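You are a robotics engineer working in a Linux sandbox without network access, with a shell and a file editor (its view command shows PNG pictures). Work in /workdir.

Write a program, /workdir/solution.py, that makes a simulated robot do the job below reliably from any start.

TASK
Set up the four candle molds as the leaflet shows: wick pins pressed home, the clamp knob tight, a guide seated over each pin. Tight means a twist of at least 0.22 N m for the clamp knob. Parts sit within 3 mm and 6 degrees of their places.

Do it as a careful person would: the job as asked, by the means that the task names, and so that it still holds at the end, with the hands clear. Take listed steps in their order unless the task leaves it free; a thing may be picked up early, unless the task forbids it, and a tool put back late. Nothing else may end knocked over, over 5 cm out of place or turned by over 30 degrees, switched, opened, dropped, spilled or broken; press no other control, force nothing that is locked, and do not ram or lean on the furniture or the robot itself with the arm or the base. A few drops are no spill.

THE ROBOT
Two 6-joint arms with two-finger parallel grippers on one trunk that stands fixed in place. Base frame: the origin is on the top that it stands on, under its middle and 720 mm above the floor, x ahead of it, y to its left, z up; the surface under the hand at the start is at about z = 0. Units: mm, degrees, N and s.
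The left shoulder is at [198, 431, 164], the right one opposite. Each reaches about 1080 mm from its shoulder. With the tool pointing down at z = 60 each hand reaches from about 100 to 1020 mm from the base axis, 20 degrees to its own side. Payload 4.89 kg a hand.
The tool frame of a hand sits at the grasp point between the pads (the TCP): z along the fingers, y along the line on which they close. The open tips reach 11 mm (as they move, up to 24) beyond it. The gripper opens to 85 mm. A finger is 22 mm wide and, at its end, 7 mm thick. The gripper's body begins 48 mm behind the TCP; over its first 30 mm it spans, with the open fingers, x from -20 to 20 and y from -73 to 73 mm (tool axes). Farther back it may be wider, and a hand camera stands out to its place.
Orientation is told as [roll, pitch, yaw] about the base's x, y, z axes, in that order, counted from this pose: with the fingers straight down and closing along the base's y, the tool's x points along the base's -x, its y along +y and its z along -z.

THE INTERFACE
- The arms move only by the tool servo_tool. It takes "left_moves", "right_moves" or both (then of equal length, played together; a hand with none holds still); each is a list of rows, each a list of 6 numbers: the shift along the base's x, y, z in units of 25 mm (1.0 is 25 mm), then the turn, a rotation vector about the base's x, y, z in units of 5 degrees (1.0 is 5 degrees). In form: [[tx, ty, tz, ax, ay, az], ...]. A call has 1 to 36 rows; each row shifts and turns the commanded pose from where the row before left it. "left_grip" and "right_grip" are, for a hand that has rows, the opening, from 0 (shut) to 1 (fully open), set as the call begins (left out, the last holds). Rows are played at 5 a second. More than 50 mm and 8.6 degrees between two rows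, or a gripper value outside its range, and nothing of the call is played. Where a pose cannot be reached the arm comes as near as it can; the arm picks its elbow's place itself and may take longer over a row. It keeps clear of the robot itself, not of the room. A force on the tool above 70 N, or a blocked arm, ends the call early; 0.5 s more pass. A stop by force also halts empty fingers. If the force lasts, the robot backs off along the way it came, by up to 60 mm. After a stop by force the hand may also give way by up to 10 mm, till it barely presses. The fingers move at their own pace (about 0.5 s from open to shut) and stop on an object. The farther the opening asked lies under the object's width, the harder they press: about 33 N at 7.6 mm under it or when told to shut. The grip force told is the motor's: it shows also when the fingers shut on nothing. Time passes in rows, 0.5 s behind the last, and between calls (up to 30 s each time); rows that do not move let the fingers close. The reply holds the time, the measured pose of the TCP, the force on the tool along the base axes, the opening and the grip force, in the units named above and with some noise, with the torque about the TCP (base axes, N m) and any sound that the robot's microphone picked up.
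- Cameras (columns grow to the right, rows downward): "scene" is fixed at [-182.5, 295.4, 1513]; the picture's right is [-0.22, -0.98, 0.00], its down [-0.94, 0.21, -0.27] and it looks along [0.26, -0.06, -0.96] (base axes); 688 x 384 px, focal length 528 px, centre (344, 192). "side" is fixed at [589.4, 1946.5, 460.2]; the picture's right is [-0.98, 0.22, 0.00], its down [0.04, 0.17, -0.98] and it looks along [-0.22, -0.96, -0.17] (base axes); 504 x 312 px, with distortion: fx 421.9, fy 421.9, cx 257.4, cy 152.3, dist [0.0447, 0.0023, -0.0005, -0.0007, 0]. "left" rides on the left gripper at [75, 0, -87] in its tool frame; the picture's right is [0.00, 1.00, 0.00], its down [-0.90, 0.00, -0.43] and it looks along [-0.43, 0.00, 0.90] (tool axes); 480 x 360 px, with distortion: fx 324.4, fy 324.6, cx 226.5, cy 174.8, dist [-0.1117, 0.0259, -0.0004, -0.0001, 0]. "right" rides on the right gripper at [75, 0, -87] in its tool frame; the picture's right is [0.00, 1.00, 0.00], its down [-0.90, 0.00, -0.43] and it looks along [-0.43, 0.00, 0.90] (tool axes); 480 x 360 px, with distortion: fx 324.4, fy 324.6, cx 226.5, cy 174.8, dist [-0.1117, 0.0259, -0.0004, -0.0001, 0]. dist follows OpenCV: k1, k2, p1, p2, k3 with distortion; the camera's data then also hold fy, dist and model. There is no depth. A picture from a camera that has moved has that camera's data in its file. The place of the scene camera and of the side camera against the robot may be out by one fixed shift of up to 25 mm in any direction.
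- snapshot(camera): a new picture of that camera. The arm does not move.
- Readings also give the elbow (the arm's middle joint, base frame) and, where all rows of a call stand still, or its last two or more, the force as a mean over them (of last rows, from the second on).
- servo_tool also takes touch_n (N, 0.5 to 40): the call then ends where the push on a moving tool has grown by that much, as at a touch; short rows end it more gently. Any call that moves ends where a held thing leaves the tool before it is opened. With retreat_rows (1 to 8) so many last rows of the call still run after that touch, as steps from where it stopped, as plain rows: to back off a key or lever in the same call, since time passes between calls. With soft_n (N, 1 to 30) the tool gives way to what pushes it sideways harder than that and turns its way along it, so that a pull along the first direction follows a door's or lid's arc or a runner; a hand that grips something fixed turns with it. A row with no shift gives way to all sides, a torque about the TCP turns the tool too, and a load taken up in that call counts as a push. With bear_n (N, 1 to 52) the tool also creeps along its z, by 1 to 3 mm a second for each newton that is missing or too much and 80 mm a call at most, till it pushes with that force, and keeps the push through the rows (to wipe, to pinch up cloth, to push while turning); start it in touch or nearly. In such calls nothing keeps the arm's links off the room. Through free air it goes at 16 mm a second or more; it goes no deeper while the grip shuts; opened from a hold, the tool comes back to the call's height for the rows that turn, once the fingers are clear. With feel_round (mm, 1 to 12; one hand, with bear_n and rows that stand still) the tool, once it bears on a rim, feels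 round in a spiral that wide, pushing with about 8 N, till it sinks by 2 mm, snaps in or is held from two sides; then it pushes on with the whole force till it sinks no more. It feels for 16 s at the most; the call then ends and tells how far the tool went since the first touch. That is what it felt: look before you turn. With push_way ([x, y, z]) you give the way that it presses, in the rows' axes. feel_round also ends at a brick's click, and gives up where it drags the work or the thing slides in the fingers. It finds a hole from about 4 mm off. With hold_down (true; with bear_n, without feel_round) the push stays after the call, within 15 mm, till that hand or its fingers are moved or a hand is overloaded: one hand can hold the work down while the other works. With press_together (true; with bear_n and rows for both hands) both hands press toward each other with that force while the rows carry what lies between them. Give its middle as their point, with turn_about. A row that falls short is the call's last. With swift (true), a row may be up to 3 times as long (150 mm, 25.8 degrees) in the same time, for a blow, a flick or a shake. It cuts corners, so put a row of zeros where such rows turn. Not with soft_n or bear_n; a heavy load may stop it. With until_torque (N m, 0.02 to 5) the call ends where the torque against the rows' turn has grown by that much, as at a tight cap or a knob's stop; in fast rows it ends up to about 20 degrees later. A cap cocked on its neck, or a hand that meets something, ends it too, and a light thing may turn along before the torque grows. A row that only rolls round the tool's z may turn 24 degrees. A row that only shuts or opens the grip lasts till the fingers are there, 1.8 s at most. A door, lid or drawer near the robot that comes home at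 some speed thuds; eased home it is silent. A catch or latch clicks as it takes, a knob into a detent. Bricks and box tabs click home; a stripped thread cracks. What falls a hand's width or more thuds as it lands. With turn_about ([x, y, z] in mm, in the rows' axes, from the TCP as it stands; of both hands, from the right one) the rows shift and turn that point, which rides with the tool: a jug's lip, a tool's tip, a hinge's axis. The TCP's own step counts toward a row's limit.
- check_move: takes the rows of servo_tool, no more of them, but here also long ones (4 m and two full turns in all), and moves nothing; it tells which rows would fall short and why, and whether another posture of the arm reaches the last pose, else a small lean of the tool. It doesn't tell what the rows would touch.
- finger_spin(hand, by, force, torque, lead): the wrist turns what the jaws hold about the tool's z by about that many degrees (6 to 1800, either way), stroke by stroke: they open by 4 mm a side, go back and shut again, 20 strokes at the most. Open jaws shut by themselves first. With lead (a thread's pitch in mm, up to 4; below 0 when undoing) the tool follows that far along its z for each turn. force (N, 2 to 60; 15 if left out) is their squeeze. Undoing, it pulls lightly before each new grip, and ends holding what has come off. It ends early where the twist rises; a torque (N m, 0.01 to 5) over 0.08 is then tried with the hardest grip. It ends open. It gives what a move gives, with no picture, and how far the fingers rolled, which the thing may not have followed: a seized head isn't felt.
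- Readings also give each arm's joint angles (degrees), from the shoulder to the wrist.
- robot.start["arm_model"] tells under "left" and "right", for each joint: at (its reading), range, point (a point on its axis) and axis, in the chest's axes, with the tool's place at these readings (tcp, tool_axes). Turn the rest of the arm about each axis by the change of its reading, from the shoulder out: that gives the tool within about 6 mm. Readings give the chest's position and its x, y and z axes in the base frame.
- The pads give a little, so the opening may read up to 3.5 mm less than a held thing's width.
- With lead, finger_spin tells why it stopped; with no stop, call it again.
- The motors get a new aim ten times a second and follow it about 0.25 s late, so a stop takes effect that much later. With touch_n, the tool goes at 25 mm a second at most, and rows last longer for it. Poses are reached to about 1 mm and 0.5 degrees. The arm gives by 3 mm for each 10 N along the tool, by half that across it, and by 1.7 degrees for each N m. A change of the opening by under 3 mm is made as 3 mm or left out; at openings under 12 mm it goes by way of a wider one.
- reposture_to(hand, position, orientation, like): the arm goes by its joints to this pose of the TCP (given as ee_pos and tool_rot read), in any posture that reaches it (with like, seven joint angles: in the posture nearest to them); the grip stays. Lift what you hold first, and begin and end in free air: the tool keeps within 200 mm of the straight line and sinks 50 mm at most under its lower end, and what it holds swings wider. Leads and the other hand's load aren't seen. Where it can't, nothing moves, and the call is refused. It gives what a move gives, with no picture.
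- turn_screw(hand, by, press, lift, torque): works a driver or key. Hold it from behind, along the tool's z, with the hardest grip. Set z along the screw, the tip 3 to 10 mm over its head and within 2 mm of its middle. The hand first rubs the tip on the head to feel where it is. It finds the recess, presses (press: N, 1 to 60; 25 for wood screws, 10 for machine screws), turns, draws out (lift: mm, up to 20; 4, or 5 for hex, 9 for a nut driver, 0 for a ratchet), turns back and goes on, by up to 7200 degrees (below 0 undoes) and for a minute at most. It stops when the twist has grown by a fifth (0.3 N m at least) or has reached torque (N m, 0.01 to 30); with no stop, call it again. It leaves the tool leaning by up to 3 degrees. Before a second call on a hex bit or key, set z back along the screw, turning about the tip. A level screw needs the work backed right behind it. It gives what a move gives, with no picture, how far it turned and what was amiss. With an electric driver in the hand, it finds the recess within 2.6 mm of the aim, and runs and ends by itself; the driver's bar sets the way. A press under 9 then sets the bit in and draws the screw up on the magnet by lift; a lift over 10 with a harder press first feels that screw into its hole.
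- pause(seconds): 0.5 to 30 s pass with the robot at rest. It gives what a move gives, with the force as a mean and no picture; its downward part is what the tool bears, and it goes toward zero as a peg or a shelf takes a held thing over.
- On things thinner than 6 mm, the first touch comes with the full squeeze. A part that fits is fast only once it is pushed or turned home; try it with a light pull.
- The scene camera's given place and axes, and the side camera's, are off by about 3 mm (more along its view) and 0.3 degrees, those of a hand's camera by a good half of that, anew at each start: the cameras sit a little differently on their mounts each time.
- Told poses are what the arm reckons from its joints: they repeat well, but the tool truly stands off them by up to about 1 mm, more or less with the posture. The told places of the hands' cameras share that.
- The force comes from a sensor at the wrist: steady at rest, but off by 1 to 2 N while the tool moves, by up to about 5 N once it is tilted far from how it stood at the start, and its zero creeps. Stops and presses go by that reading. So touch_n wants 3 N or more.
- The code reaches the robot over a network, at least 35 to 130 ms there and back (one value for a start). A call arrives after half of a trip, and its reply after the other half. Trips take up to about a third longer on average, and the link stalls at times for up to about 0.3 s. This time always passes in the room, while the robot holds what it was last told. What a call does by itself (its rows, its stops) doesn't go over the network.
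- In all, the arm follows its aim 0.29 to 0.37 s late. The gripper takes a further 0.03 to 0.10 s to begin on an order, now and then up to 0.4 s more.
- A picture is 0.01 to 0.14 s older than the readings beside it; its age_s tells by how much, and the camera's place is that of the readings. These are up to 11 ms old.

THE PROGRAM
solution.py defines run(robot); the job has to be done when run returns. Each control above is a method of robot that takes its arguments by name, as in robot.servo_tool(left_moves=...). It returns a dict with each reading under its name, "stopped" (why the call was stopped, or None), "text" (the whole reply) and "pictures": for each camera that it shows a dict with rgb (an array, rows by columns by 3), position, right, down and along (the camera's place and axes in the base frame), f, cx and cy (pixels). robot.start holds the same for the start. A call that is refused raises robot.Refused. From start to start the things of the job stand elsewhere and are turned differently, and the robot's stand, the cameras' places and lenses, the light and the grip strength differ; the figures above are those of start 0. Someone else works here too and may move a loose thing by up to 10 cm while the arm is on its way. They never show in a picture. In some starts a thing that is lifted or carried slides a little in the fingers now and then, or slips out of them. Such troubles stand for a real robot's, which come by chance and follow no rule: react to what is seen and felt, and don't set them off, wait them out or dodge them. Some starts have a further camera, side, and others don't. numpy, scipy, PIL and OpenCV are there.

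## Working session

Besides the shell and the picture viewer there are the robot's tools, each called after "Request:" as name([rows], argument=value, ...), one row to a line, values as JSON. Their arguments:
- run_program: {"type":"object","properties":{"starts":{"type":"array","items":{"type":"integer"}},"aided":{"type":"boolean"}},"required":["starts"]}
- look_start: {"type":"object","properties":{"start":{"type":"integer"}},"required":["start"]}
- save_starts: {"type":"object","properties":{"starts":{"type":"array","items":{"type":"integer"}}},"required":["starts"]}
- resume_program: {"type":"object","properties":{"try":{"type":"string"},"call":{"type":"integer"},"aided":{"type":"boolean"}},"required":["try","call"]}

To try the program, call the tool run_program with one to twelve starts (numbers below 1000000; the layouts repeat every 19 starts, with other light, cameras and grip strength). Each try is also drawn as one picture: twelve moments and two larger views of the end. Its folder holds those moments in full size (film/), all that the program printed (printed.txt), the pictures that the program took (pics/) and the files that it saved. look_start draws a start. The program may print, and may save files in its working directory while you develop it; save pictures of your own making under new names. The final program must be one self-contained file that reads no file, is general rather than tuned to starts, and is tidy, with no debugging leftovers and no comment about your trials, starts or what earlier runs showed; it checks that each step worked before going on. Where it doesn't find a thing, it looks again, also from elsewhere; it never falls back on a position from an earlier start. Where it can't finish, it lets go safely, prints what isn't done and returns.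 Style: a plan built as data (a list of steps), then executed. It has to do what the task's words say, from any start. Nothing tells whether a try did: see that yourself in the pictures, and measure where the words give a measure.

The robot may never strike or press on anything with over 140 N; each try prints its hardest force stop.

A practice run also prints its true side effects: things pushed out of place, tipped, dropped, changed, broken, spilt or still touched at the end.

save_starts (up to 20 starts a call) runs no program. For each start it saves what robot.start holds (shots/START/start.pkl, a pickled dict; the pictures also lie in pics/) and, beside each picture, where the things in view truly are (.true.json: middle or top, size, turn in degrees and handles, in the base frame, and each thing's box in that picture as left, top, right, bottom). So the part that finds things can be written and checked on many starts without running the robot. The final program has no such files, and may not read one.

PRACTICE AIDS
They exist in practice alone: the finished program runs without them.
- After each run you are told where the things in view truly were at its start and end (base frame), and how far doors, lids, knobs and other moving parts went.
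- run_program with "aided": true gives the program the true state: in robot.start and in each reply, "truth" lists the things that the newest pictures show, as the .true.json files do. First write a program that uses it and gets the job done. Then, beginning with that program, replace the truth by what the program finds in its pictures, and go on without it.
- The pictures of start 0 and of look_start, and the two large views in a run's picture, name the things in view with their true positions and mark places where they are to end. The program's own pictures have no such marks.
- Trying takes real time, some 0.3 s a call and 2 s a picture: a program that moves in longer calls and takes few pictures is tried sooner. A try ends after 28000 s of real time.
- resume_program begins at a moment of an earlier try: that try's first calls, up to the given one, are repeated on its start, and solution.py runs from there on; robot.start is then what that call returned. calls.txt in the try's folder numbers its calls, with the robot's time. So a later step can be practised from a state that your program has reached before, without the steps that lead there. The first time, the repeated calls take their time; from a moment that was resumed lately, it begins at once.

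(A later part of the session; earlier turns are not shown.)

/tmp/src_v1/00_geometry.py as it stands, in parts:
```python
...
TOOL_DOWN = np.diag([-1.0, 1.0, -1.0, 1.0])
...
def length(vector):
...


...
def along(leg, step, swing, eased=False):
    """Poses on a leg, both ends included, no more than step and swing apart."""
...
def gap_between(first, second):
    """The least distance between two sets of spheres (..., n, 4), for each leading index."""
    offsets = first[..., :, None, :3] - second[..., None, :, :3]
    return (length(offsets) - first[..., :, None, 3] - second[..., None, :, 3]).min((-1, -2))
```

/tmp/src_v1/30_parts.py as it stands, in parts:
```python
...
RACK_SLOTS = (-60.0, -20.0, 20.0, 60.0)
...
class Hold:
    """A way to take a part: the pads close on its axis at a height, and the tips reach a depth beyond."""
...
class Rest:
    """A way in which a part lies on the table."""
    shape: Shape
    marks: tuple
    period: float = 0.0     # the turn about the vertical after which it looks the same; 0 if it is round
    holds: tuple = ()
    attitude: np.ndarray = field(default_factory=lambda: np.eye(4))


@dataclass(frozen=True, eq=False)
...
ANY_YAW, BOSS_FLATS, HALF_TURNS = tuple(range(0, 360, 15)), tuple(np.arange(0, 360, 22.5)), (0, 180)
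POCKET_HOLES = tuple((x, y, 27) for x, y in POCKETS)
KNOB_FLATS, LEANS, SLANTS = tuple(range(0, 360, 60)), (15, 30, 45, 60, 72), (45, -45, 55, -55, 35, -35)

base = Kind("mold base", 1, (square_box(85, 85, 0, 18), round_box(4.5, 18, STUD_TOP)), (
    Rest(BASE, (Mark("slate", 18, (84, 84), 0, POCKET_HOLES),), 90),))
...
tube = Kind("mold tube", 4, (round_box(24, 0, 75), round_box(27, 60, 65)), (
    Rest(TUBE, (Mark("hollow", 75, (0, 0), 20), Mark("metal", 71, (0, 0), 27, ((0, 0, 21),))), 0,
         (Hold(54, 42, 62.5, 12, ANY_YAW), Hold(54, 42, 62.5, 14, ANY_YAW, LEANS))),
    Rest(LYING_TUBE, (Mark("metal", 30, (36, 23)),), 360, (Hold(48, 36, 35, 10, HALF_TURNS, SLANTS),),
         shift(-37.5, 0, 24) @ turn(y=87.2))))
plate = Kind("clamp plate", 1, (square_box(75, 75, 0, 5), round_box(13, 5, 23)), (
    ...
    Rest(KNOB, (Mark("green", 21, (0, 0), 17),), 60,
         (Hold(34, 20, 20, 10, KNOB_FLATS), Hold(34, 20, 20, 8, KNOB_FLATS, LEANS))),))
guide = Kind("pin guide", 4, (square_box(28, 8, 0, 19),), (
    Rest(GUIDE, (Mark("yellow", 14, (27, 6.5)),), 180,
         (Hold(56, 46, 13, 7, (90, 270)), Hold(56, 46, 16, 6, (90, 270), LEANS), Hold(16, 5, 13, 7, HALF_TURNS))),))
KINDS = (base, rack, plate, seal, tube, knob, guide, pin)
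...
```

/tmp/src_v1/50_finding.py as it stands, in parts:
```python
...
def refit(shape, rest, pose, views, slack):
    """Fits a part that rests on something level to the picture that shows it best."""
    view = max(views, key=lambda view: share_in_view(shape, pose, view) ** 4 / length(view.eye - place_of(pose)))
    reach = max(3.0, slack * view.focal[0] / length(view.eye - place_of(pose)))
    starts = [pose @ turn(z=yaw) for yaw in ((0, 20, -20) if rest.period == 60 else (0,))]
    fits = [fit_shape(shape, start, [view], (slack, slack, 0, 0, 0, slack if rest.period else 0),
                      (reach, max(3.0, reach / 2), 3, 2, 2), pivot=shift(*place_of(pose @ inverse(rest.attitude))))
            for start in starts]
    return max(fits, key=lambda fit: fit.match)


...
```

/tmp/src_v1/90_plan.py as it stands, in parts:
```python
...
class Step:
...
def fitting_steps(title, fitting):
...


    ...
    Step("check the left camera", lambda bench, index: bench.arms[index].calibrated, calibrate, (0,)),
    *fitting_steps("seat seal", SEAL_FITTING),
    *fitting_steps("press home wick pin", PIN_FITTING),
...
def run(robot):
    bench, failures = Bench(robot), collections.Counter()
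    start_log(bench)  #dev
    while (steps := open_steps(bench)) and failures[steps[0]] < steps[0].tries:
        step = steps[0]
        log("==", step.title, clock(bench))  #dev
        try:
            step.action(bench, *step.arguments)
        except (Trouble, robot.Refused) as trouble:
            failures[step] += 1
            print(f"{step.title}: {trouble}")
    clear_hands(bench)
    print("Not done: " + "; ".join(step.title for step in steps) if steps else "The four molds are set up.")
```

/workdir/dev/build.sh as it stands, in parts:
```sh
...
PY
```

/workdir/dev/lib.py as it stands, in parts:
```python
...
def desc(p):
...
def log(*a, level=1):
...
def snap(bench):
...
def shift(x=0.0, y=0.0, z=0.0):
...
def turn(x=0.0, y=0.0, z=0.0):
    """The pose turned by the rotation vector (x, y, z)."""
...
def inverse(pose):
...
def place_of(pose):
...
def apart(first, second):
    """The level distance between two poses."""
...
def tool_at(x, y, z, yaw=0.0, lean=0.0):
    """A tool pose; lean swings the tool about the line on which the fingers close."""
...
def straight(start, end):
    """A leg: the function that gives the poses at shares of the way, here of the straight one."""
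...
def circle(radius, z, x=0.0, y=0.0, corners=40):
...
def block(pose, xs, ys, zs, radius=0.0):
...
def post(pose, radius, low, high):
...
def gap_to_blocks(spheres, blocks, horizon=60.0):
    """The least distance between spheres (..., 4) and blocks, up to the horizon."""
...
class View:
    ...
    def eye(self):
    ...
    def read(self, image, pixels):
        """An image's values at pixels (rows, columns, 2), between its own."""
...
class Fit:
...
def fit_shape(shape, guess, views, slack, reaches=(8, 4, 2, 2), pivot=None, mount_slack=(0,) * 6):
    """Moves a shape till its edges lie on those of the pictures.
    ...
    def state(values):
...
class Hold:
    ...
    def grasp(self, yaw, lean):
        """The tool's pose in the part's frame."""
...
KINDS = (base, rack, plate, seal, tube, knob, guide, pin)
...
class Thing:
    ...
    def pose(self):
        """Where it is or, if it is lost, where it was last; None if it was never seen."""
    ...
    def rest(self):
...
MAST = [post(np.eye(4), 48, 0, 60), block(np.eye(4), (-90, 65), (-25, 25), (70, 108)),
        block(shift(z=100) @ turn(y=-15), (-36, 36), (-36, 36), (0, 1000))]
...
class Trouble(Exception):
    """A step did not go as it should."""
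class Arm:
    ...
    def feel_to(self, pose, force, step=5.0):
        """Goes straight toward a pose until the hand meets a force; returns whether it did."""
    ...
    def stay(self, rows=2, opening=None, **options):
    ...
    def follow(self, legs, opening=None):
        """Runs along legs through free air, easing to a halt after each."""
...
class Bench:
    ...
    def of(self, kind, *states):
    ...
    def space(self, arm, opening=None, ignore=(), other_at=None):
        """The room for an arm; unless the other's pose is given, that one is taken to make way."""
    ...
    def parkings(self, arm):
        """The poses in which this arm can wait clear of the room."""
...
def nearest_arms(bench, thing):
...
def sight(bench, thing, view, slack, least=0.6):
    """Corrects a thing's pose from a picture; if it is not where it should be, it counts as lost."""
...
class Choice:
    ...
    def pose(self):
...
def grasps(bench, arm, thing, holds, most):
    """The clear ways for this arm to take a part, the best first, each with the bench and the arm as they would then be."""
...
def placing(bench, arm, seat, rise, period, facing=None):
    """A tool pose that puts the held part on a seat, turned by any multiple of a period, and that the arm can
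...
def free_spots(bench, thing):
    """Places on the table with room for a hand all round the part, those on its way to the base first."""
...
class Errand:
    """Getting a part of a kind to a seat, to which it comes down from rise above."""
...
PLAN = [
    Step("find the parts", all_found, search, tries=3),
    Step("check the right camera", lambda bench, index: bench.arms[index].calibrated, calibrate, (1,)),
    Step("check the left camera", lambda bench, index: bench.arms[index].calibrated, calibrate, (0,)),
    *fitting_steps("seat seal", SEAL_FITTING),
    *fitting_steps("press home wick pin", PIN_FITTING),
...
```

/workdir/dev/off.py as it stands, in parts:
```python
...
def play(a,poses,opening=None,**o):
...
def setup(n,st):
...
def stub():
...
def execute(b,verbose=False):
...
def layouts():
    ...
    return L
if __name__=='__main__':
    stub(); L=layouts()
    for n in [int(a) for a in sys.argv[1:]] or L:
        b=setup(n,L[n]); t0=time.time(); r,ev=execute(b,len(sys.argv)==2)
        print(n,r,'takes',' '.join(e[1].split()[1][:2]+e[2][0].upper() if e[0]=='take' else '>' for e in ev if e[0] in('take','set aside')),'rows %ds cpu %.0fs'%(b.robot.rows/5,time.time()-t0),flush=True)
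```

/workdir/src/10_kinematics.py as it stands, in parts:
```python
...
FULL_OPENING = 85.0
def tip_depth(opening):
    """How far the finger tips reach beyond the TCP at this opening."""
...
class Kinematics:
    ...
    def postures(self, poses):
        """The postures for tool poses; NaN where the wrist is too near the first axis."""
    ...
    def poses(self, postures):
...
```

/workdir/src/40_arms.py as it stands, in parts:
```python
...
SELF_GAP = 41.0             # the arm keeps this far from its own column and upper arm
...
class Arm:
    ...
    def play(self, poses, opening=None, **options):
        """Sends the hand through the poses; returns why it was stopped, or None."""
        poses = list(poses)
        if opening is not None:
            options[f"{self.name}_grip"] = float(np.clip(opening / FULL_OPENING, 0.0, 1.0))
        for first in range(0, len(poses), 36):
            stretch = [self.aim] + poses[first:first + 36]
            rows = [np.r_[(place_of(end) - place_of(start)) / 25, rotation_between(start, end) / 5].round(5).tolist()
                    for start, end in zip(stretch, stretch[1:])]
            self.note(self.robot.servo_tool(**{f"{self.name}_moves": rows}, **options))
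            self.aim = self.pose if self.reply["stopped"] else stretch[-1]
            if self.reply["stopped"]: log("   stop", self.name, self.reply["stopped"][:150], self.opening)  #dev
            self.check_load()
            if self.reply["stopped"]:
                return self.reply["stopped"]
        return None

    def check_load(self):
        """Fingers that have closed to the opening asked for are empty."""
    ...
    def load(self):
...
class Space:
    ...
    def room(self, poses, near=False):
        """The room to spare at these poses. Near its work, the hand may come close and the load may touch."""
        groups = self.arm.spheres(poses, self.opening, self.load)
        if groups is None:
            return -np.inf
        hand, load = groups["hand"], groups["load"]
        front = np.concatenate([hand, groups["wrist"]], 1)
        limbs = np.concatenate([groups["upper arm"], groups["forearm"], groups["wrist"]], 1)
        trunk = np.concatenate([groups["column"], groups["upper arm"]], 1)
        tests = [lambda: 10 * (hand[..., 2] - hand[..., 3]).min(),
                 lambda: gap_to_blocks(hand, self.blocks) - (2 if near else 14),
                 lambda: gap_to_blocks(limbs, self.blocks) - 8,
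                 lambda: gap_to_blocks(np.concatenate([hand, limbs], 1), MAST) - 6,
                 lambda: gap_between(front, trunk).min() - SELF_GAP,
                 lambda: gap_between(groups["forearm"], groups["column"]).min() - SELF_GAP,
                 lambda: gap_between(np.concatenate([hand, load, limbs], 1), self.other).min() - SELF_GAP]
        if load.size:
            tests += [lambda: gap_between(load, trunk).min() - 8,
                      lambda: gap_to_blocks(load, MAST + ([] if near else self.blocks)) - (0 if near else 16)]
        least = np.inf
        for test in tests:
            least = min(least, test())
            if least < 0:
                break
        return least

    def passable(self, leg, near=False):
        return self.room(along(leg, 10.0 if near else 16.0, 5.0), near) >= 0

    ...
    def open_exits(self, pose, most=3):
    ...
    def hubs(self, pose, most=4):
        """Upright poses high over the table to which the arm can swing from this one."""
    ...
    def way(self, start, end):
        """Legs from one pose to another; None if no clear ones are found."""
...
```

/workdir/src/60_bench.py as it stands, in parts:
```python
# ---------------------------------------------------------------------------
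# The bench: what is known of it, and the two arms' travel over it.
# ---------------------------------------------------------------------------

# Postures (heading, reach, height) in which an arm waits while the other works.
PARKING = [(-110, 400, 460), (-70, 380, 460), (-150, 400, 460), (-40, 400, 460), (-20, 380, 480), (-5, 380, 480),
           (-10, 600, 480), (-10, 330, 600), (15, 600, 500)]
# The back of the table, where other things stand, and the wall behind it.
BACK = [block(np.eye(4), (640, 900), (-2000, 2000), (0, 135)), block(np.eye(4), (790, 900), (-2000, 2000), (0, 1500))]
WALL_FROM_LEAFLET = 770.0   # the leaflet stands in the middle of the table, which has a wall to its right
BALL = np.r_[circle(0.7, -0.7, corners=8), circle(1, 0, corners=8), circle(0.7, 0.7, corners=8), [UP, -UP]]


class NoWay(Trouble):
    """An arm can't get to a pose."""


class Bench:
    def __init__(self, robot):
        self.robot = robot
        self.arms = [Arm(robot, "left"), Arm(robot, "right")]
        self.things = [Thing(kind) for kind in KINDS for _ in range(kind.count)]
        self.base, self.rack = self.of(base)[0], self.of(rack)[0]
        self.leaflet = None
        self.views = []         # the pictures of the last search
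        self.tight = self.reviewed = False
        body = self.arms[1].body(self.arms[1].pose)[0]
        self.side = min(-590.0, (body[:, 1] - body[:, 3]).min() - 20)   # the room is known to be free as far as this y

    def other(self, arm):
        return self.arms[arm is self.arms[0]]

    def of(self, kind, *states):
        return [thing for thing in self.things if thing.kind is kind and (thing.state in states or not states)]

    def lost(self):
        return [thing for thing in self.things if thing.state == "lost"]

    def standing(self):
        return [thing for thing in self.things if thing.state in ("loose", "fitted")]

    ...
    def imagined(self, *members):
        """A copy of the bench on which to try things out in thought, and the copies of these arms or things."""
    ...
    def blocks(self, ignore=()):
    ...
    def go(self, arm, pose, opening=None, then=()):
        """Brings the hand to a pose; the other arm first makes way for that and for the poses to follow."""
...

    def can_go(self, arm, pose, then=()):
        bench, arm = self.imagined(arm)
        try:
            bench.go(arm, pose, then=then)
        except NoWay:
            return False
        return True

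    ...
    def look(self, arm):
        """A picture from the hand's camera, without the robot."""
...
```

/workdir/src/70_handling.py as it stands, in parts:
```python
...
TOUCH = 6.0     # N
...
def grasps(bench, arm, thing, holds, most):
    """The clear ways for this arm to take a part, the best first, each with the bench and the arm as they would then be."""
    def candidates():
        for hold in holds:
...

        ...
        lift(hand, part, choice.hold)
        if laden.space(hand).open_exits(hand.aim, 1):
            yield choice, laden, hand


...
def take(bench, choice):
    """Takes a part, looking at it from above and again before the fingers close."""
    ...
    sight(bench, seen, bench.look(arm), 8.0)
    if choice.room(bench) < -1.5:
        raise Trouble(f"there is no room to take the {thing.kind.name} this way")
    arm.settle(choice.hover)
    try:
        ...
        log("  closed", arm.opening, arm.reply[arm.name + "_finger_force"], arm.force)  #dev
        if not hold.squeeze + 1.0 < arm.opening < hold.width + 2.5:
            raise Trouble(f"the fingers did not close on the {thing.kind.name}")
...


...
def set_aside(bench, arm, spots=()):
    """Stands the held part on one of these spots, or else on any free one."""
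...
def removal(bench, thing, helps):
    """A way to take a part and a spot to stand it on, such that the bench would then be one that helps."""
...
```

```bash
cd /workdir; python3 - <<'E'
def sub(f,a,b):
    s=open(f).read(); assert s.count(a)==1,(f,a,s.count(a)); open(f,'w').write(s.replace(a,b))
sub('src/00_geometry.py','''    """The least distance between two sets of spheres (..., n, 4), for each leading index."""
    offsets = first[..., :, None, :3] - second[..., None, :, :3]
    return (length(offsets) - first[..., :, None, 3] - second[..., None, :, 3]).min((-1, -2))''','''    """The least distance between two sets of spheres (poses, n, 4), pose by pose."""
    ones, others = first[..., :3], second[..., :3]
    squares = (ones ** 2).sum(-1)[:, :, None] + (others ** 2).sum(-1)[:, None] - 2 * ones @ others.swapaxes(1, 2)
    return ((np.sqrt(np.abs(squares)) - second[:, None, :, 3]).min(2) - first[..., 3]).min()''')
s=open('src/40_arms.py').read().replace(').min() - SELF_GAP',') - SELF_GAP').replace('gap_between(load, trunk).min()','gap_between(load, trunk)')
s=s.replace('''        return self.room(along(leg, 10.0 if near else 16.0, 5.0), near) >= 0''','''        poses = along(leg, 10.0 if near else 16.0, 5.0)
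        return all(self.room(poses[::stride], near) >= 0 for stride in ((6, 1) if len(poses) > 18 else (1,)))''')
open('src/40_arms.py','w').write(s)
E
dev/build.sh; cd dev; cat > d1.py <<'E'
from off import *
stub(); L=layouts(); n=int(sys.argv[1]); b=setup(n,L[n]); lib.log=lambda *a,**k:None
for s in PLAN:
    if s.action is lib.fit_part:
        if s.title.startswith(sys.argv[2]): break
        s.action(b,*s.arguments)
pickle.dump((snap(b),[(a.pose,a.opening) for a in b.arms]),open('/tmp/state.pkl','wb'))
E
python3 d1.py 1 "lay on"; cat > d2.py <<'E'
from off import *
stub(); lib.log=lambda *a,**k:None
st,arms=pickle.load(open('/tmp/state.pkl','rb')); b=setup(1,st)
for a,(p,o) in zip(b.arms,arms): a.pose=a.aim=p; a.opening=o; print(a.name,a.kinematics.postures(p))
t=b.of(plate)[0]; arm=b.arms[1]
for ch,laden,hand in grasps(b,arm,t,t.rest.holds[:1],3):
    print(desc(ch.pose@TOOL_DOWN),hand.kinematics.postures(hand.aim),laden.arms[0].kinematics.postures(laden.arms[0].aim))
    sp=laden.space(hand); ex=sp.open_exits(hand.aim); print('exits',[[desc(p) for p in e] for e in ex])
    print([len(sp.hubs(e[-1])) for e in ex])
    for p in laden.parkings(laden.arms[0]):
        t0=time.time()
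        print(laden.arms[0].kinematics.postures(p), laden.space(laden.arms[0],other_at=hand.aim).way(laden.arms[0].aim,p) is not None,time.time()-t0)
    break
E
python3 d2.py
```

```text
left [[ 39.04 604.99 232.68  -0.    -0.   133.4 ]]
right [[-40.   400.   460.    -0.    -0.   -13.33]]
```

```bash
cd /workdir/dev; cat >> d2.py <<'E'
for arm in b.arms[::-1]:
  for hold in t.rest.holds[:1]:
    for yaw in hold.yaws:
        c=Choice(arm,t,hold,hold.grasp(yaw,0)); print(arm.name,yaw,round(c.room(b),1),end='; ')
  print()
arm=b.arms[0]
for ch,laden,hand in grasps(b,arm,t,t.rest.holds[:1],3):
    print(desc(ch.pose@TOOL_DOWN),hand.kinematics.postures(hand.aim),laden.arms[1].kinematics.postures(laden.arms[1].aim))
    sp=laden.space(hand,other_at=laden.arms[1].aim); ex=sp.open_exits(hand.aim); print('exits',[[desc(p) for p in e] for e in ex])
    sp=laden.space(hand); ex=sp.open_exits(hand.aim); print('exits',[[desc(p) for p in e] for e in ex])
    print([len(sp.hubs(e[-1])) for e in ex])
E
python3 d2.py
```

```text
left [[ 39.04 604.99 232.68  -0.    -0.   133.4 ]]
right [[-40.   400.   460.    -0.    -0.   -13.33]]
right 0.0 -inf; right 22.5 -inf; right 45.0 -inf; right 67.5 -inf; right 90.0 -inf; right 112.5 -inf; right 135.0 -inf; right 157.5 -inf; right 180.0 -inf; right 202.5 -inf; right 225.0 -inf; right 247.5 -inf; right 270.0 -inf; right 292.5 -inf; right 315.0 -inf; right 337.5 -inf; 
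left 0.0 -0.9; left 22.5 21.9; left 45.0 35.7; left 67.5 32.0; left 90.0 -inf; left 112.5 36.5; left 135.0 36.5; left 157.5 36.5; left 180.0 36.5; left 202.5 36.5; left 225.0 35.7; left 247.5 32.0; left 270.0 33.2; left 292.5 32.4; left 315.0 5.6; left 337.5 -7.4; 
(262.7 -397.8 31.6 | 0.0 0.0 69.7) [[ 66.93 831.9  129.47  -0.    -0.   136.67]] [[ -5.   380.   480.    -0.    -0.    -1.67]]
exits []
exits [['(262.7 -397.8 51.6 | -180.0 0.0 -110.3)', '(262.7 -397.8 181.6 | -180.0 0.0 -110.3)']]
[4]
(262.7 -397.8 31.6 | 0.0 0.0 47.2) [[ 66.93 831.9  129.47  -0.    -0.   114.17]] [[-10.   330.   600.    -0.    -0.    -3.33]]
exits []
exits [['(262.7 -397.8 51.6 | -180.0 0.0 -132.8)', '(262.7 -397.8 181.6 | -180.0 0.0 -132.8)']]
[4]
(262.7 -397.8 31.6 | 0.0 0.0 -42.8) [[ 66.93 831.9  129.47  -0.    -0.    24.17]] [[ -5.   380.   480.    -0.    -0.    -1.67]]
exits []
exits [['(262.7 -397.8 51.6 | -180.0 0.0 137.2)', '(262.7 -397.8 181.6 | -180.0 0.0 137.2)']]
[4]
```

```bash
cd /workdir; python3 - <<'E'
def sub(f,a,b):
    s=open(f).read(); assert s.count(a)==1,(f,a,s.count(a)); open(f,'w').write(s.replace(a,b))
sub('src/70_handling.py','if laden.space(hand).open_exits(hand.aim, 1):','if laden.space(hand, other_at=laden.other(hand).aim).open_exits(hand.aim, 1):')
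sub('src/30_parts.py','Hold(16, 5, 13, 7, HALF_TURNS))),))','Hold(16, 5, 13, 7, HALF_TURNS),\n          Hold(16, 5, 16, 5, HALF_TURNS, LEANS))),))')
sub('src/30_parts.py','(45, -45, 55, -55, 35, -35)','(45, -45, 55, -55, 65, -65, 72, -72, 35, -35)')
open('src/75_room.py','w').write('''# ---------------------------------------------------------------------------
# A shoulder passes lower over the table than the pins will stand, so a base
# that lies under its sweep is first drawn out from there by one of its pockets.
# ---------------------------------------------------------------------------

SHOULDER_SWEEP = 222.0


def shoulder_room(bench, pose):
    """How far the pins of a base at this pose would stand outside the shoulders' sweep."""
    return min(apart(pose @ shift(x, y), shift(*arm.kinematics.shoulder))
               for x, y in POCKETS for arm in bench.arms) - SHOULDER_SWEEP


def has_room(bench):
    return bool(bench.of(seal, "fitted")) or shoulder_room(bench, bench.base.pose) >= 0


def in_the_way(bench, offset):
    """The things that the base would meet if it slid by an offset."""
    spheres = np.vstack([base.spheres(shift(*share * offset) @ bench.base.pose) for share in (0.5, 1.0)])
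    return [thing for thing in bench.standing()
            if thing is not bench.base and gap_to_blocks(spheres, thing.kind.blocks(thing.pose)) < 12]


def draw_base_out(bench):
    offsets = [next((offset for offset in np.outer(range(6, 130, 2), way)
                     if shoulder_room(bench, shift(*offset) @ bench.base.pose) > 6), None) for way in circle(1, 0, corners=24)]
    offset = min((offset for offset in offsets if offset is not None), key=lambda offset: length(offset) + sum(
        15 if thing.rest.holds and thing.carrier is None else 200 for thing in in_the_way(bench, offset)))
    for thing in in_the_way(bench, offset):
        move = removal(bench, thing, lambda after, moved: moved not in in_the_way(after, offset))
        if move is None:
            raise Trouble(f"the {thing.kind.name} can't be taken out of the way")
        take(bench, move[0])
        set_aside(bench, move[0].arm, [move[1]])
    site = max(range(len(POCKETS)), key=lambda site: bench.base.pose[:2, :2] @ POCKETS[site] @ offset[:2])
    slack = offset * 15 / length(offset)
    for arm, aside in itertools.product(nearest_arms(bench, bench.base), (0, 20, -20, 40, -40)):
        hook = bench.base.pose @ tool_at(*POCKETS[site], 13.5 + tip_depth(0), 225 + 90 * site + aside)
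        end = shift(*offset + slack) @ hook
        if bench.space(arm, 0, [bench.base]).room(along(straight(hook, end), 10, 5), near=True) >= 0 \\
                and bench.can_go(arm, shift(z=30) @ hook, [hook, end], 0):
            break
    else:
        raise Trouble("no hand can draw the mold base out")
    log("draw base", arm.name, offset)  #dev
    bench.go(arm, shift(z=30) @ hook, 0, [hook, end])
    met = arm.feel_to(hook, TOUCH)
    if not met:
        arm.play([*along(straight(hook, end), 3, 5)[1:], end, end, shift(*offset) @ hook])
        bench.base.put("loose", shift(*offset) @ bench.base.pose)
    arm.follow([straight(arm.aim, shift(z=130) @ arm.aim)])
    arm.stay(3, FULL_OPENING)
    sight(bench, bench.base, bench.look(arm), 10.0)
''')
sub('src/60_bench.py','''    def can_go(self, arm, pose, then=()):
        bench, arm = self.imagined(arm)
        try:
            bench.go(arm, pose, then=then)''','''    def can_go(self, arm, pose, then=(), opening=None):
        bench, arm = self.imagined(arm)
        try:
            bench.go(arm, pose, opening, then)''')
sub('src/90_plan.py','''    *fitting_steps("seat seal"''','''    Step("draw the base clear of the shoulders", has_room, draw_base_out, tries=3),
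    *fitting_steps("seat seal"''')
sub('src/90_plan.py','''            step.action(bench, *step.arguments)
''','''            step.action(bench, *step.arguments)
            if not step.is_done(bench, *step.arguments):
                raise Trouble("it did not work")
''')
sub('dev/off.py','''        if s.action is lib.fit_part:
''','''        if s.action in (lib.fit_part,lib.draw_base_out) and not s.is_done(b,*s.arguments):
''')
sub('dev/off.py',"if e[0]=='take' else '>' for e in ev if e[0] in('take','set aside'))","if e[0]=='take' else '>' if e[0]=='set aside' else 'DRAW%d'%length(e[2]) for e in ev if e[0] in('take','set aside','draw base'))")
sub('dev/off.py','''if __name__=='__main__':
    stub(); L=layouts()
    for n in [int(a) for a in sys.argv[1:]] or L:
        b=setup(n,L[n]);''','''def random_layout(seed):
    r=np.random.default_rng(seed); U=r.uniform
    off=np.clip(U(-260,260),-200,200); leaf=shift(U(525,565),off)@turn(y=36)
    cols=[(60,420),(60,-420)]; placed=[]
    LB=block(leaf,(0,30),(-212,212),(0,328))
    def put(kind,gen,colgap=8):
        for _ in range(5000):
            p=gen(); sp=kind.spheres(p)
            if gap_to_blocks(sp,placed+[post(shift(*c),88,0,200) for c in cols]+[post(np.eye(4),60,0,200),LB])>colgap and sp[:,0].min()>-40 and abs(sp[:,1]-off).max()<690:
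                placed.extend(block(p,xs,ys,(0,200),rad) for xs,ys,_,rad in kind.boxes); return p
        raise RuntimeError
    B=put(base,lambda:shift(U(200,400),np.clip(off+U(-60,120),-190,240))@turn(z=U(-20,20)))
    bx,by=B[:2,3]
    R=put(rack,lambda:shift(np.clip(bx+U(-200,30),150,400),by+U(-255,-150))@turn(z=U(70,130)),20)
    P=put(plate,lambda:shift(np.clip(bx+U(-190,140),95,430),by+U(-490,-350))@turn(z=U(0,90)),10)
    def left(): return shift(U(0,530),off+(U(60,560) if U()<0.88 else U(-160,60)))@turn(z=U(0,360))
    def right(): return shift(U(70,500) if U()<0.9 else U(500,590),off+(U(-360,0) if U()<0.8 else U(0,210)))@turn(z=U(0,360))
    th=[('mold base','loose',None,B,None),('pin rack','loose',None,R,None),('clamp plate','loose',None,P,None)]
    for k,g in ((seal,left),(tube,left),(knob,right),(guide,right)):
        for _ in range(k.count): th.append((k.name,'loose',None,put(k,g,14),None))
    if U()<0.15:
        placed[:]=placed[:-5]+placed[-5:]; i=7; 
        try: th[i]=(tube.name,'loose',None,put(tube,lambda:left()@tube.rests[1].attitude,14),None)
        except RuntimeError: pass
    th+=[('wick pin','loose',1,shift(s,0,5),None) for s in RACK_SLOTS]
    return dict(things=th,leaflet=leaf)
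def layout(n): return layouts()[n] if n<100 else random_layout(n)
if __name__=='__main__':
    stub(); L=layouts()
    for n in [int(a) for a in sys.argv[1:]] or L:
        b=setup(n,layout(n));''')
E
dev/build.sh; cd dev; export OMP_NUM_THREADS=1 OPENBLAS_NUM_THREADS=1; (timeout 500 python3 off.py 0 1 2 3 4 5 > /tmp/o1.txt &); timeout 500 python3 off.py 6 7 8 9 14; sleep 5; cat /tmp/o1.txt
```

```text
6 ok takes seR seR seL seL > seL piL piR piR piR tuL tuL tuL tuL > tuL plR knL guL guL guR guL > guL rows 682s cpu 16s
7 ok takes DRAW29 seL seR seL seL > seL piL piL piR piR tuL tuL tuL tuL > tuL plR > plR knL guL guR guL > guL guL > guL rows 763s cpu 22s
8 ok takes seL seL seL > seL seL > seL piR piR piR piR tuL tuL tuL tuL plR > plR knR guR guR guR guR rows 614s cpu 18s
9 ok takes seL seL seL tuL > seL > seL piL piL piR piR tuL tuL tuL > tuL tuL > tuL plR > plR knL guL guL guL guR > guR rows 710s cpu 35s
14 FAIL stand tube 4: no mold tube can be brought to its place takes seL seR seL seL piR piR piR piR tuL tuR tuL guR > guR > knR > guR > guR > rows 531s cpu 47s
0 ok takes seR seL seL > seL tuL > seL > seL piL piR piR piR tuL tuL tuL tuL > tuL plR > plR knL guR guL guR guR rows 735s cpu 24s
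1 ok takes seL seL seR seL > seL piR piR piR piR tuL tuL tuL tuL plR > plR knR guR guR guR guR rows 656s cpu 16s
2 ok takes seL seR seL seL > seL piR piR piR piR tuL tuL tuL > tuL tuL > tuL plR knL guL guR guR guR > guR rows 683s cpu 20s
3 ok takes seL seR seL seL > seL piR piR piR piR tuL tuL tuL tuL plL knR guL guR guR guR rows 666s cpu 30s
4 FAIL seat guide 4: no pin guide can be brought to its place takes seR seL seL seL > seL piL piL piR piR tuL tuR tuL tuL plR > plR knL guL guL guR rows 611s cpu 16s
5 ok takes seL seL seL > seL tuL > seL > seL piL piL piR piR tuL tuL tuL tuL > tuL plR > plR knL guL guR guR > guL guL > guL rows 775s cpu 28s
```

```bash
cd /workdir/dev; export OMP_NUM_THREADS=1 OPENBLAS_NUM_THREADS=1; cat > why.py <<'E'
from off import *
def reasons(sp,poses,near=True):
    g=sp.arm.spheres(poses,sp.opening,sp.load)
    if g is None: return 'joints'
    hand,load=g['hand'],g['load']; front=np.concatenate([hand,g['wrist']],1); limbs=np.concatenate([g['upper arm'],g['forearm'],g['wrist']],1); trunk=np.concatenate([g['column'],g['upper arm']],1)
    d=dict(table=10*(hand[...,2]-hand[...,3]).min(),hand=gap_to_blocks(hand,sp.blocks)-(2 if near else 14),limbs=gap_to_blocks(limbs,sp.blocks)-8,mast=gap_to_blocks(np.concatenate([hand,limbs],1),MAST)-6,
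      self=gap_between(front,trunk)-SELF_GAP,fore=gap_between(g['forearm'],g['column'])-SELF_GAP,other=gap_between(np.concatenate([hand,load,limbs],1),sp.other)-SELF_GAP)
    return ','.join('%s%.0f'%kv for kv in d.items() if kv[1]<0) or 'OK'
def explain(b,t):
    print(t.kind.name,desc(t.pose))
    for arm in b.arms:
        for hi,hold in enumerate(t.rest.holds):
            for lean in hold.leans:
                c=collections.Counter()
                for yaw in hold.yaws:
                    ch=Choice(arm,t,hold,hold.grasp(yaw,lean)); r=reasons(b.space(arm,hold.width,[t]),ch.pose)
                    if r=='OK': r=reasons(b.space(arm,hold.opening,[t]),ch.way_in)
                    c[r if len(hold.yaws)<3 else r.rstrip('-0123456789').split('-')[0]]+=1
                print('  ',arm.name,hi,lean,dict(c))
        for ch,laden,hand in grasps(b,arm,t,t.rest.holds,12):
            print('     takes',desc(ch.pose@TOOL_DOWN),[placing(laden,hand,s,25,0) is not None for s in itertools.islice(free_spots(b,t),12)])
if __name__=='__main__':
    stub(); n=int(sys.argv[1]); b=setup(n,layout(n)); lib.Errand.cleared=lambda *a:None if len(sys.argv)>2 else CL(*a); r,ev=execute(b); print(r,'leaflet',desc(b.leaflet),'base',desc(b.base.pose))
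    k=[k for k in KINDS if k.name in r.split(':')[1]]
    for t in b.of(k[0],'loose') if k else []: explain(b,t)
E
sed -i 's/^if __name__/CL=lib.Errand.cleared\nif __name__/' why.py; (python3 why.py 4 x > /tmp/o1.txt &) ; python3 why.py 14 x; sleep 2; cat /tmp/o1.txt
```

```text
FAIL stand tube 4: no mold tube can be brought to its place leaflet (534.2 -77.2 0.0 | 0.0 36.0 1.3) base (276.1 -0.3 0.0 | 0.0 0.0 -0.2)
mold tube (333.1 330.6 24.0 | 0.0 87.2 166.1)
   left 0 45 {'joints': 2}
   left 0 -45 {'joints': 2}
   left 0 55 {'joints': 2}
   left 0 -55 {'joints': 2}
   left 0 65 {'joints': 2}
   left 0 -65 {'joints': 2}
   left 0 72 {'joints': 2}
   left 0 -72 {'joints': 2}
   left 0 35 {'joints': 2}
   left 0 -35 {'joints': 2}
   right 0 45 {'joints': 1, 'mast-15,other-58': 1}
   right 0 -45 {'mast-15,other-58': 1, 'joints': 1}
   right 0 55 {'joints': 1, 'other-12': 1}
   right 0 -55 {'other-12': 1, 'joints': 1}
   right 0 65 {'joints': 1, 'other-24': 1}
   right 0 -65 {'OK': 1, 'joints': 1}
   right 0 72 {'joints': 1, 'other-5': 1}
   right 0 -72 {'OK': 1, 'joints': 1}
   right 0 35 {'joints': 1, 'mast-31,other-99': 1}
   right 0 -35 {'mast-31,other-99': 1, 'joints': 1}
     takes (295.0 340.0 36.1 | 0.0 22.2 166.1) [False, False, False, False, False, False, False, False, False, False, False, False]
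     takes (296.3 339.7 36.6 | 0.0 15.2 166.1) [False, False, False, False, False, False, False, False, False, False, False, False]
```

```bash
cd /workdir; cat /tmp/o1.txt | cut -c1-200; python3 - <<'E'
def sub(f,a,b):
    s=open(f).read(); assert s.count(a)==1,(f,a,s.count(a)); open(f,'w').write(s.replace(a,b))
sub('src/50_finding.py','''    starts = [pose @ turn(z=yaw) for yaw in ((0, 20, -20) if rest.period == 60 else (0,))]
    fits = [fit_shape(shape, start, [view], (slack, slack, 0, 0, 0, slack if rest.period else 0),
                      (reach, max(3.0, reach / 2), 3, 2, 2), pivot=shift(*place_of(pose @ inverse(rest.attitude))))
            for start in starts]
''','''    place = pose @ inverse(rest.attitude)
    fits = [fit_shape(shape, place @ turn(z=yaw) @ rest.attitude, [view],
                      (slack, slack, 0, 0, 0, slack if rest.period else 0),
                      (reach, max(3.0, reach / 2), 3, 2, 2), pivot=shift(*place_of(place)))
            for yaw in (0, *rest.lookalikes)]
    if rest.period == 360: log("   ends", [round(fit.match, 2) for fit in fits], level=2)  #dev
''')
sub('src/30_parts.py','''    attitude: np.ndarray = field(default_factory=lambda: np.eye(4))
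''','''    attitude: np.ndarray = field(default_factory=lambda: np.eye(4))
    lookalikes: tuple = ()  # turns about the vertical that only a fit of the shape tells apart
''')
sub('src/30_parts.py','shift(-37.5, 0, 24) @ turn(y=87.2))))','shift(-37.5, 0, 24) @ turn(y=87.2), (180,))))')
sub('src/30_parts.py','Hold(34, 20, 20, 8, KNOB_FLATS, LEANS))),))','Hold(34, 20, 20, 8, KNOB_FLATS, LEANS)), lookalikes=(20, -20)),))')
sub('src/70_handling.py','''    if choice.room(bench) < -1.5:
        raise Trouble(f"there is no room to take the {thing.kind.name} this way")
''','''    if apart(arm.aim, choice.hover) > 25 or choice.room(bench) < -1.5:
        raise Trouble(f"the {thing.kind.name} has to be taken another way")
''')
sub('src/70_handling.py','if not hold.squeeze + 1.0 < arm.opening < hold.width + 2.5:','if not max(hold.squeeze + 1.0, hold.width - 5.0) < arm.opening < hold.width + 2.5:')
sub('src/40_arms.py','self.reply["stopped"][:150], self.opening)','self.reply["stopped"][:90], self.opening, desc(self.pose @ TOOL_DOWN), self.force, self.reply.get("sound", ""), "" if "as much as" in self.reply["stopped"] else self.reply["text"])')
sub('src/40_arms.py','''            self.check_load()
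''','''            if "hear" in self.reply["text"] or "sound" in self.reply["text"]: log("   SOUND", self.reply["text"][-300:])  #dev
            self.check_load()
''')
E
dev/build.sh; cd dev; export OMP_NUM_THREADS=1 OPENBLAS_NUM_THREADS=1; nohup python3 off.py $(seq 100 160) > /tmp/rand1.txt 2>&1 &
sleep 1
```

```text
FAIL seat guide 4: no pin guide can be brought to its place leaflet (500.0 200.0 0.0 | 0.0 36.0 0.0) base (274.3 199.1 0.0 | 0.0 0.0 0.0)
pin guide (535.7 -22.6 0.0 | 0.0 0.0 127.7)
   left 0 0 {'hand-35': 1, 'hand-18': 1}
   left 1 15 {'hand-15': 1, 'hand-17': 1}
   left 1 30 {'hand-14': 1, 'hand-41,limbs-35': 1}
   left 1 45 {'hand-12': 1, 'hand-18,limbs-41': 1}
   left 1 60 {'hand-13': 1, 'hand-36,limbs-69': 1}
   left 1 72 {'joints': 1, 'hand-45,limbs-99': 1}
   left 2 0 {'hand-26': 2}
   left 3 15 {'hand-20': 1, 'hand-25': 1}
   left 3 30 {'hand-20': 1, 'hand-9': 1}
   left 3 45 {'hand-20,limbs-21': 1, 'hand-2,limbs-23': 1}
   left 3 60 {'hand-21,limbs-16': 1, 'joints': 1}
   left 3 72 {'hand-23,limbs-50': 1, 'joints': 1}
   right 0 0 {'hand-35': 1, 'hand-18': 1}
   right 1 15 {'hand-15': 1, 'hand-17': 1}
   right 1 30 {'hand-14': 1, 'hand-41,limbs-35': 1}
   right 1 45 {'hand-12': 1, 'hand-18,limbs-41': 1}
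   right 1 60 {'joints': 1, 'hand-36,limbs-69': 1}
   right 1 72 {'joints': 2}
   right 2 0 {'hand-26': 2}
   right 3 15 {'hand-20': 1, 'hand-25': 1}
   right 3 30 {'hand-20': 1, 'hand-9': 1}
   right 3 45 {'hand-20': 1, 'hand-2,limbs-23': 1}
   right 3 60 {'hand-21': 1, 'hand-17,limbs-53': 1}
   right 3 72 {'joints': 1, 'hand-24,limbs-84': 1}
```

Request:
run_program(starts=[10,11,12,7])

```text
start 10: the program crashed; ended at 0 s after 0 calls; force stops 0; side effects: none; picture: runs/023_start10/film.png
truly, at the start (base frame, mm): mold base middle [276.0, -112.0, 62.0], turned -90.0 degrees; rubber seal middle [89.0, -100.0, 12.0], turned -80.0 degrees; mold tube middle [414.0, 261.0, 38.0], turned 154.0 degrees; pin guide middle [202.0, -270.0, 10.0], turned 109.0 degrees; rubber seal middle [67.0, 292.0, 12.0], turned 153.0 degrees; mold tube middle [415.0, -185.0, 38.0], turned 93.0 degrees; pin guide middle [-7.0, -280.0, 10.0], turned -142.0 degrees; rubber seal middle [299.0, 83.0, 12.0], turned -14.0 degrees; mold tube middle [459.0, 169.0, 38.0], turned 79.0 degrees; pin guide middle [361.0, -284.0, 10.0], turned 88.0 degrees; rubber seal middle [244.0, 223.0, 12.0], turned -177.0 degrees; mold tube middle [279.0, 377.0, 38.0], turned 23.0 degrees; pin guide middle [12.0, -198.0, 10.0], turned 64.0 degrees; clamp plate middle [219.0, -594.0, 12.0], turned -108.0 degrees; wick pin middle [280.0, -259.0, 63.0], turned -79.0 degrees; clamp knob middle [490.0, -329.0, 13.0], turned -26.0 degrees
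truly, at the end (base frame, mm): mold base middle [276.0, -112.0, 62.0], turned -90.0 degrees; rubber seal middle [89.0, -100.0, 12.0], turned -80.0 degrees; mold tube middle [414.0, 261.0, 38.0], turned 154.0 degrees; pin guide middle [202.0, -270.0, 10.0], turned 109.0 degrees; rubber seal middle [67.0, 292.0, 12.0], turned 153.0 degrees; mold tube middle [415.0, -185.0, 38.0], turned 93.0 degrees; pin guide middle [-7.0, -280.0, 10.0], turned -142.0 degrees; rubber seal middle [299.0, 83.0, 12.0], turned -14.0 degrees; mold tube middle [459.0, 169.0, 38.0], turned 79.0 degrees; pin guide middle [361.0, -284.0, 10.0], turned 88.0 degrees; rubber seal middle [244.0, 223.0, 12.0], turned -177.0 degrees; mold tube middle [279.0, 377.0, 38.0], turned 23.0 degrees; pin guide middle [12.0, -198.0, 10.0], turned 64.0 degrees; clamp plate middle [219.0, -594.0, 12.0], turned -108.0 degrees; wick pin middle [280.0, -259.0, 63.0], turned -79.0 degrees; clamp knob middle [490.0, -329.0, 13.0], turned -26.0 degrees
Traceback (most recent call last):
  File "solution.py", line 1921, in run
    while (steps := open_steps(bench)) and failures[steps[0]] < steps[0].tries:
                    ~~~~~~~~~~^^^^^^^
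  File "solution.py", line 1904, in open_steps
    return [step for step in PLAN if not step.is_done(bench, *step.arguments)]
                                         ~~~~~~~~~~~~^^^^^^^^^^^^^^^^^^^^^^^^
  File "solution.py", line 1713, in has_room
    return bool(bench.of(seal, "fitted")) or shoulder_room(bench, bench.base.pose) >= 0
                                             ~~~~~~~~~~~~~^^^^^^^^^^^^^^^^^^^^^^^^
  File "solution.py", line 1708, in shoulder_room
    return min(apart(pose @ shift(x, y), shift(*arm.kinematics.shoulder))
           ~~~^^^^^^^^^^^^^^^^^^^^^^^^^^^^^^^^^^^^^^^^^^^^^^^^^^^^^^^^^^^
  File "solution.py", line 1708, in <genexpr>
    return min(apart(pose @ shift(x, y), shift(*arm.kinematics.shoulder))
                     ~~~~~^~~~~~~~~~~~~
ValueError: matmul: Input operand 0 does not have enough dimensions (has 0, gufunc core with signature (n?,k),(k,m?)->(n?,m?) requires 1)

start 11: the program crashed; ended at 0 s after 0 calls; force stops 0; side effects: none; picture: runs/023_start11/film.png
truly, at the start (base frame, mm): mold base middle [289.0, -183.0, 62.0], turned -95.0 degrees; rubber seal middle [200.0, -18.0, 12.0], turned -114.0 degrees; mold tube middle [166.0, 87.0, 38.0], turned -67.0 degrees; pin guide middle [426.0, -319.0, 10.0], turned 137.0 degrees; rubber seal middle [311.0, 121.0, 12.0], turned -33.0 degrees; mold tube middle [98.0, -124.0, 38.0], turned 73.0 degrees; pin guide middle [518.0, -542.0, 10.0], turned -20.0 degrees; rubber seal middle [228.0, 301.0, 12.0], turned 152.0 degrees; mold tube middle [22.0, 124.0, 38.0], turned 178.0 degrees; pin guide middle [369.0, -424.0, 10.0], turned -155.0 degrees; rubber seal middle [439.0, 221.0, 12.0], turned 65.0 degrees; mold tube middle [317.0, 305.0, 38.0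], turned -177.0 degrees; pin guide middle [466.0, -447.0, 10.0], turned 137.0 degrees; clamp plate middle [191.0, -681.0, 12.0], turned -96.0 degrees; wick pin middle [291.0, -397.0, 63.0], turned -95.0 degrees; wick pin middle [288.0, -437.0, 63.0], turned -95.0 degrees
truly, at the end (base frame, mm): mold base middle [289.0, -183.0, 62.0], turned -95.0 degrees; rubber seal middle [200.0, -18.0, 12.0], turned -114.0 degrees; mold tube middle [166.0, 87.0, 38.0], turned -67.0 degrees; pin guide middle [426.0, -319.0, 10.0], turned 137.0 degrees; rubber seal middle [311.0, 121.0, 12.0], turned -33.0 degrees; mold tube middle [98.0, -124.0, 38.0], turned 73.0 degrees; pin guide middle [518.0, -542.0, 10.0], turned -20.0 degrees; rubber seal middle [228.0, 301.0, 12.0], turned 152.0 degrees; mold tube middle [22.0, 124.0, 38.0], turned 178.0 degrees; pin guide middle [369.0, -424.0, 10.0], turned -155.0 degrees; rubber seal middle [439.0, 221.0, 12.0], turned 65.0 degrees; mold tube middle [317.0, 305.0, 38.0], turned -177.0 degrees; pin guide middle [466.0, -447.0, 10.0], turned 137.0 degrees; clamp plate middle [191.0, -681.0, 12.0], turned -96.0 degrees; wick pin middle [291.0, -397.0, 63.0], turned -95.0 degrees; wick pin middle [288.0, -437.0, 63.0], turned -95.0 degrees
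Traceback (most recent call last):
  File "solution.py", line 1921, in run
    while (steps := open_steps(bench)) and failures[steps[0]] < steps[0].tries:
                    ~~~~~~~~~~^^^^^^^
  File "solution.py", line 1904, in open_steps
    return [step for step in PLAN if not step.is_done(bench, *step.arguments)]
                                         ~~~~~~~~~~~~^^^^^^^^^^^^^^^^^^^^^^^^
  File "solution.py", line 1713, in has_room
    return bool(bench.of(seal, "fitted")) or shoulder_room(bench, bench.base.pose) >= 0
                                             ~~~~~~~~~~~~~^^^^^^^^^^^^^^^^^^^^^^^^
  File "solution.py", line 1708, in shoulder_room
    return min(apart(pose @ shift(x, y), shift(*arm.kinematics.shoulder))
           ~~~^^^^^^^^^^^^^^^^^^^^^^^^^^^^^^^^^^^^^^^^^^^^^^^^^^^^^^^^^^^
  File "solution.py", line 1708, in <genexpr>
    return min(apart(pose @ shift(x, y), shift(*arm.kinematics.shoulder))
                     ~~~~~^~~~~~~~~~~~~
ValueError: matmul: Input operand 0 does not have enough dimensions (has 0, gufunc core with signature (n?,k),(k,m?)->(n?,m?) requires 1)

start 12: the program crashed; ended at 0 s after 0 calls; force stops 0; side effects: none; picture: runs/023_start12/film.png
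truly, at the start (base frame, mm): mold base middle [265.0, 235.0, 62.0], turned -86.0 degrees; rubber seal middle [327.0, 86.0, 12.0], turned 140.0 degrees; mold tube middle [513.0, 557.0, 38.0], turned -20.0 degrees; pin guide middle [369.0, -155.0, 10.0], turned -99.0 degrees; rubber seal middle [407.0, 308.0, 12.0], turned 7.0 degrees; mold tube middle [204.0, 483.0, 38.0], turned -112.0 degrees; pin guide middle [397.0, 185.0, 10.0], turned 66.0 degrees; rubber seal middle [141.0, 637.0, 12.0], turned 94.0 degrees; mold tube middle [436.0, 395.0, 38.0], turned -54.0 degrees; pin guide middle [495.0, -152.0, 10.0], turned 139.0 degrees; rubber seal middle [325.0, 712.0, 12.0], turned -24.0 degrees; mold tube middle [304.0, 520.0, 38.0], turned 39.0 degrees; pin guide middle [130.0, -16.0, 10.0], turned -58.0 degrees; clamp plate middle [203.0, -248.0, 12.0], turned -168.0 degrees; wick pin middle [198.0, -1.0, 63.0], turned -90.0 degrees; clamp knob middle [401.0, 34.0, 13.0], turned 99.0 degrees
truly, at the end (base frame, mm): mold base middle [265.0, 235.0, 62.0], turned -86.0 degrees; rubber seal middle [327.0, 86.0, 12.0], turned 140.0 degrees; mold tube middle [513.0, 557.0, 38.0], turned -20.0 degrees; pin guide middle [369.0, -155.0, 10.0], turned -99.0 degrees; rubber seal middle [407.0, 308.0, 12.0], turned 7.0 degrees; mold tube middle [204.0, 483.0, 38.0], turned -112.0 degrees; pin guide middle [397.0, 185.0, 10.0], turned 66.0 degrees; rubber seal middle [141.0, 637.0, 12.0], turned 94.0 degrees; mold tube middle [436.0, 395.0, 38.0], turned -54.0 degrees; pin guide middle [495.0, -152.0, 10.0], turned 139.0 degrees; rubber seal middle [325.0, 712.0, 12.0], turned -24.0 degrees; mold tube middle [304.0, 520.0, 38.0], turned 39.0 degrees; pin guide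 middle [130.0, -16.0, 10.0], turned -58.0 degrees; clamp plate middle [203.0, -248.0, 12.0], turned -168.0 degrees; wick pin middle [198.0, -1.0, 63.0], turned -90.0 degrees; clamp knob middle [401.0, 34.0, 13.0], turned 99.0 degrees
Traceback (most recent call last):
  File "solution.py", line 1921, in run
    while (steps := open_steps(bench)) and failures[steps[0]] < steps[0].tries:
                    ~~~~~~~~~~^^^^^^^
  File "solution.py", line 1904, in open_steps
    return [step for step in PLAN if not step.is_done(bench, *step.arguments)]
                                         ~~~~~~~~~~~~^^^^^^^^^^^^^^^^^^^^^^^^
  File "solution.py", line 1713, in has_room
    return bool(bench.of(seal, "fitted")) or shoulder_room(bench, bench.base.pose) >= 0
                                             ~~~~~~~~~~~~~^^^^^^^^^^^^^^^^^^^^^^^^
  File "solution.py", line 1708, in shoulder_room
    return min(apart(pose @ shift(x, y), shift(*arm.kinematics.shoulder))
           ~~~^^^^^^^^^^^^^^^^^^^^^^^^^^^^^^^^^^^^^^^^^^^^^^^^^^^^^^^^^^^
  File "solution.py", line 1708, in <genexpr>
    return min(apart(pose @ shift(x, y), shift(*arm.kinematics.shoulder))
                     ~~~~~^~~~~~~~~~~~~
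ValueError: matmul: Input operand 0 does not have enough dimensions (has 0, gufunc core with signature (n?,k),(k,m?)->(n?,m?) requires 1)

start 7: the program crashed; ended at 0 s after 0 calls; force stops 0; side effects: none; picture: runs/023_start7/film.png
truly, at the start (base frame, mm): mold base middle [217.0, 222.0, 62.0], turned 6.0 degrees; rubber seal middle [386.0, 134.0, 12.0], turned 132.0 degrees; mold tube middle [424.0, 313.0, 38.0], turned -179.0 degrees; pin guide middle [103.0, 38.0, 10.0], turned 15.0 degrees; rubber seal middle [202.0, 389.0, 12.0], turned -106.0 degrees; mold tube middle [212.0, 484.0, 38.0], turned 134.0 degrees; pin guide middle [426.0, 63.0, 10.0], turned 167.0 degrees; rubber seal middle [451.0, 433.0, 12.0], turned 17.0 degrees; mold tube middle [179.0, 681.0, 38.0], turned -170.0 degrees; pin guide middle [310.0, 72.0, 10.0], turned -68.0 degrees; rubber seal middle [334.0, 406.0, 12.0], turned 70.0 degrees; mold tube middle [400.0, 574.0, 38.0], turned -123.0 degrees; pin guide middle [367.0, -182.0, 10.0], turned -112.0 degrees; clamp plate middle [98.0, -207.0, 12.0], turned -18.0 degrees; wick pin middle [211.0, -64.0, 63.0], turned -90.0 degrees; clamp knob middle [30.0, 115.0, 13.0], turned 158.0 degrees
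truly, at the end (base frame, mm): mold base middle [217.0, 222.0, 62.0], turned 6.0 degrees; rubber seal middle [386.0, 134.0, 12.0], turned 132.0 degrees; mold tube middle [424.0, 313.0, 38.0], turned -179.0 degrees; pin guide middle [103.0, 38.0, 10.0], turned 15.0 degrees; rubber seal middle [202.0, 389.0, 12.0], turned -106.0 degrees; mold tube middle [212.0, 484.0, 38.0], turned 134.0 degrees; pin guide middle [426.0, 63.0, 10.0], turned 167.0 degrees; rubber seal middle [451.0, 433.0, 12.0], turned 17.0 degrees; mold tube middle [179.0, 681.0, 38.0], turned -170.0 degrees; pin guide middle [310.0, 72.0, 10.0], turned -68.0 degrees; rubber seal middle [334.0, 406.0, 12.0], turned 70.0 degrees; mold tube middle [400.0, 574.0, 38.0], turned -123.0 degrees; pin guide middle [367.0, -182.0, 10.0], turned -112.0 degrees; clamp plate middle [98.0, -207.0, 12.0], turned -18.0 degrees; wick pin middle [211.0, -64.0, 63.0], turned -90.0 degrees; clamp knob middle [30.0, 115.0, 13.0], turned 158.0 degrees
Traceback (most recent call last):
  File "solution.py", line 1921, in run
    while (steps := open_steps(bench)) and failures[steps[0]] < steps[0].tries:
                    ~~~~~~~~~~^^^^^^^
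  File "solution.py", line 1904, in open_steps
    return [step for step in PLAN if not step.is_done(bench, *step.arguments)]
                                         ~~~~~~~~~~~~^^^^^^^^^^^^^^^^^^^^^^^^
  File "solution.py", line 1713, in has_room
    return bool(bench.of(seal, "fitted")) or shoulder_room(bench, bench.base.pose) >= 0
                                             ~~~~~~~~~~~~~^^^^^^^^^^^^^^^^^^^^^^^^
  File "solution.py", line 1708, in shoulder_room
    return min(apart(pose @ shift(x, y), shift(*arm.kinematics.shoulder))
           ~~~^^^^^^^^^^^^^^^^^^^^^^^^^^^^^^^^^^^^^^^^^^^^^^^^^^^^^^^^^^^
  File "solution.py", line 1708, in <genexpr>
    return min(apart(pose @ shift(x, y), shift(*arm.kinematics.shoulder))
                     ~~~~~^~~~~~~~~~~~~
ValueError: matmul: Input operand 0 does not have enough dimensions (has 0, gufunc core with signature (n?,k),(k,m?)->(n?,m?) requires 1)
```

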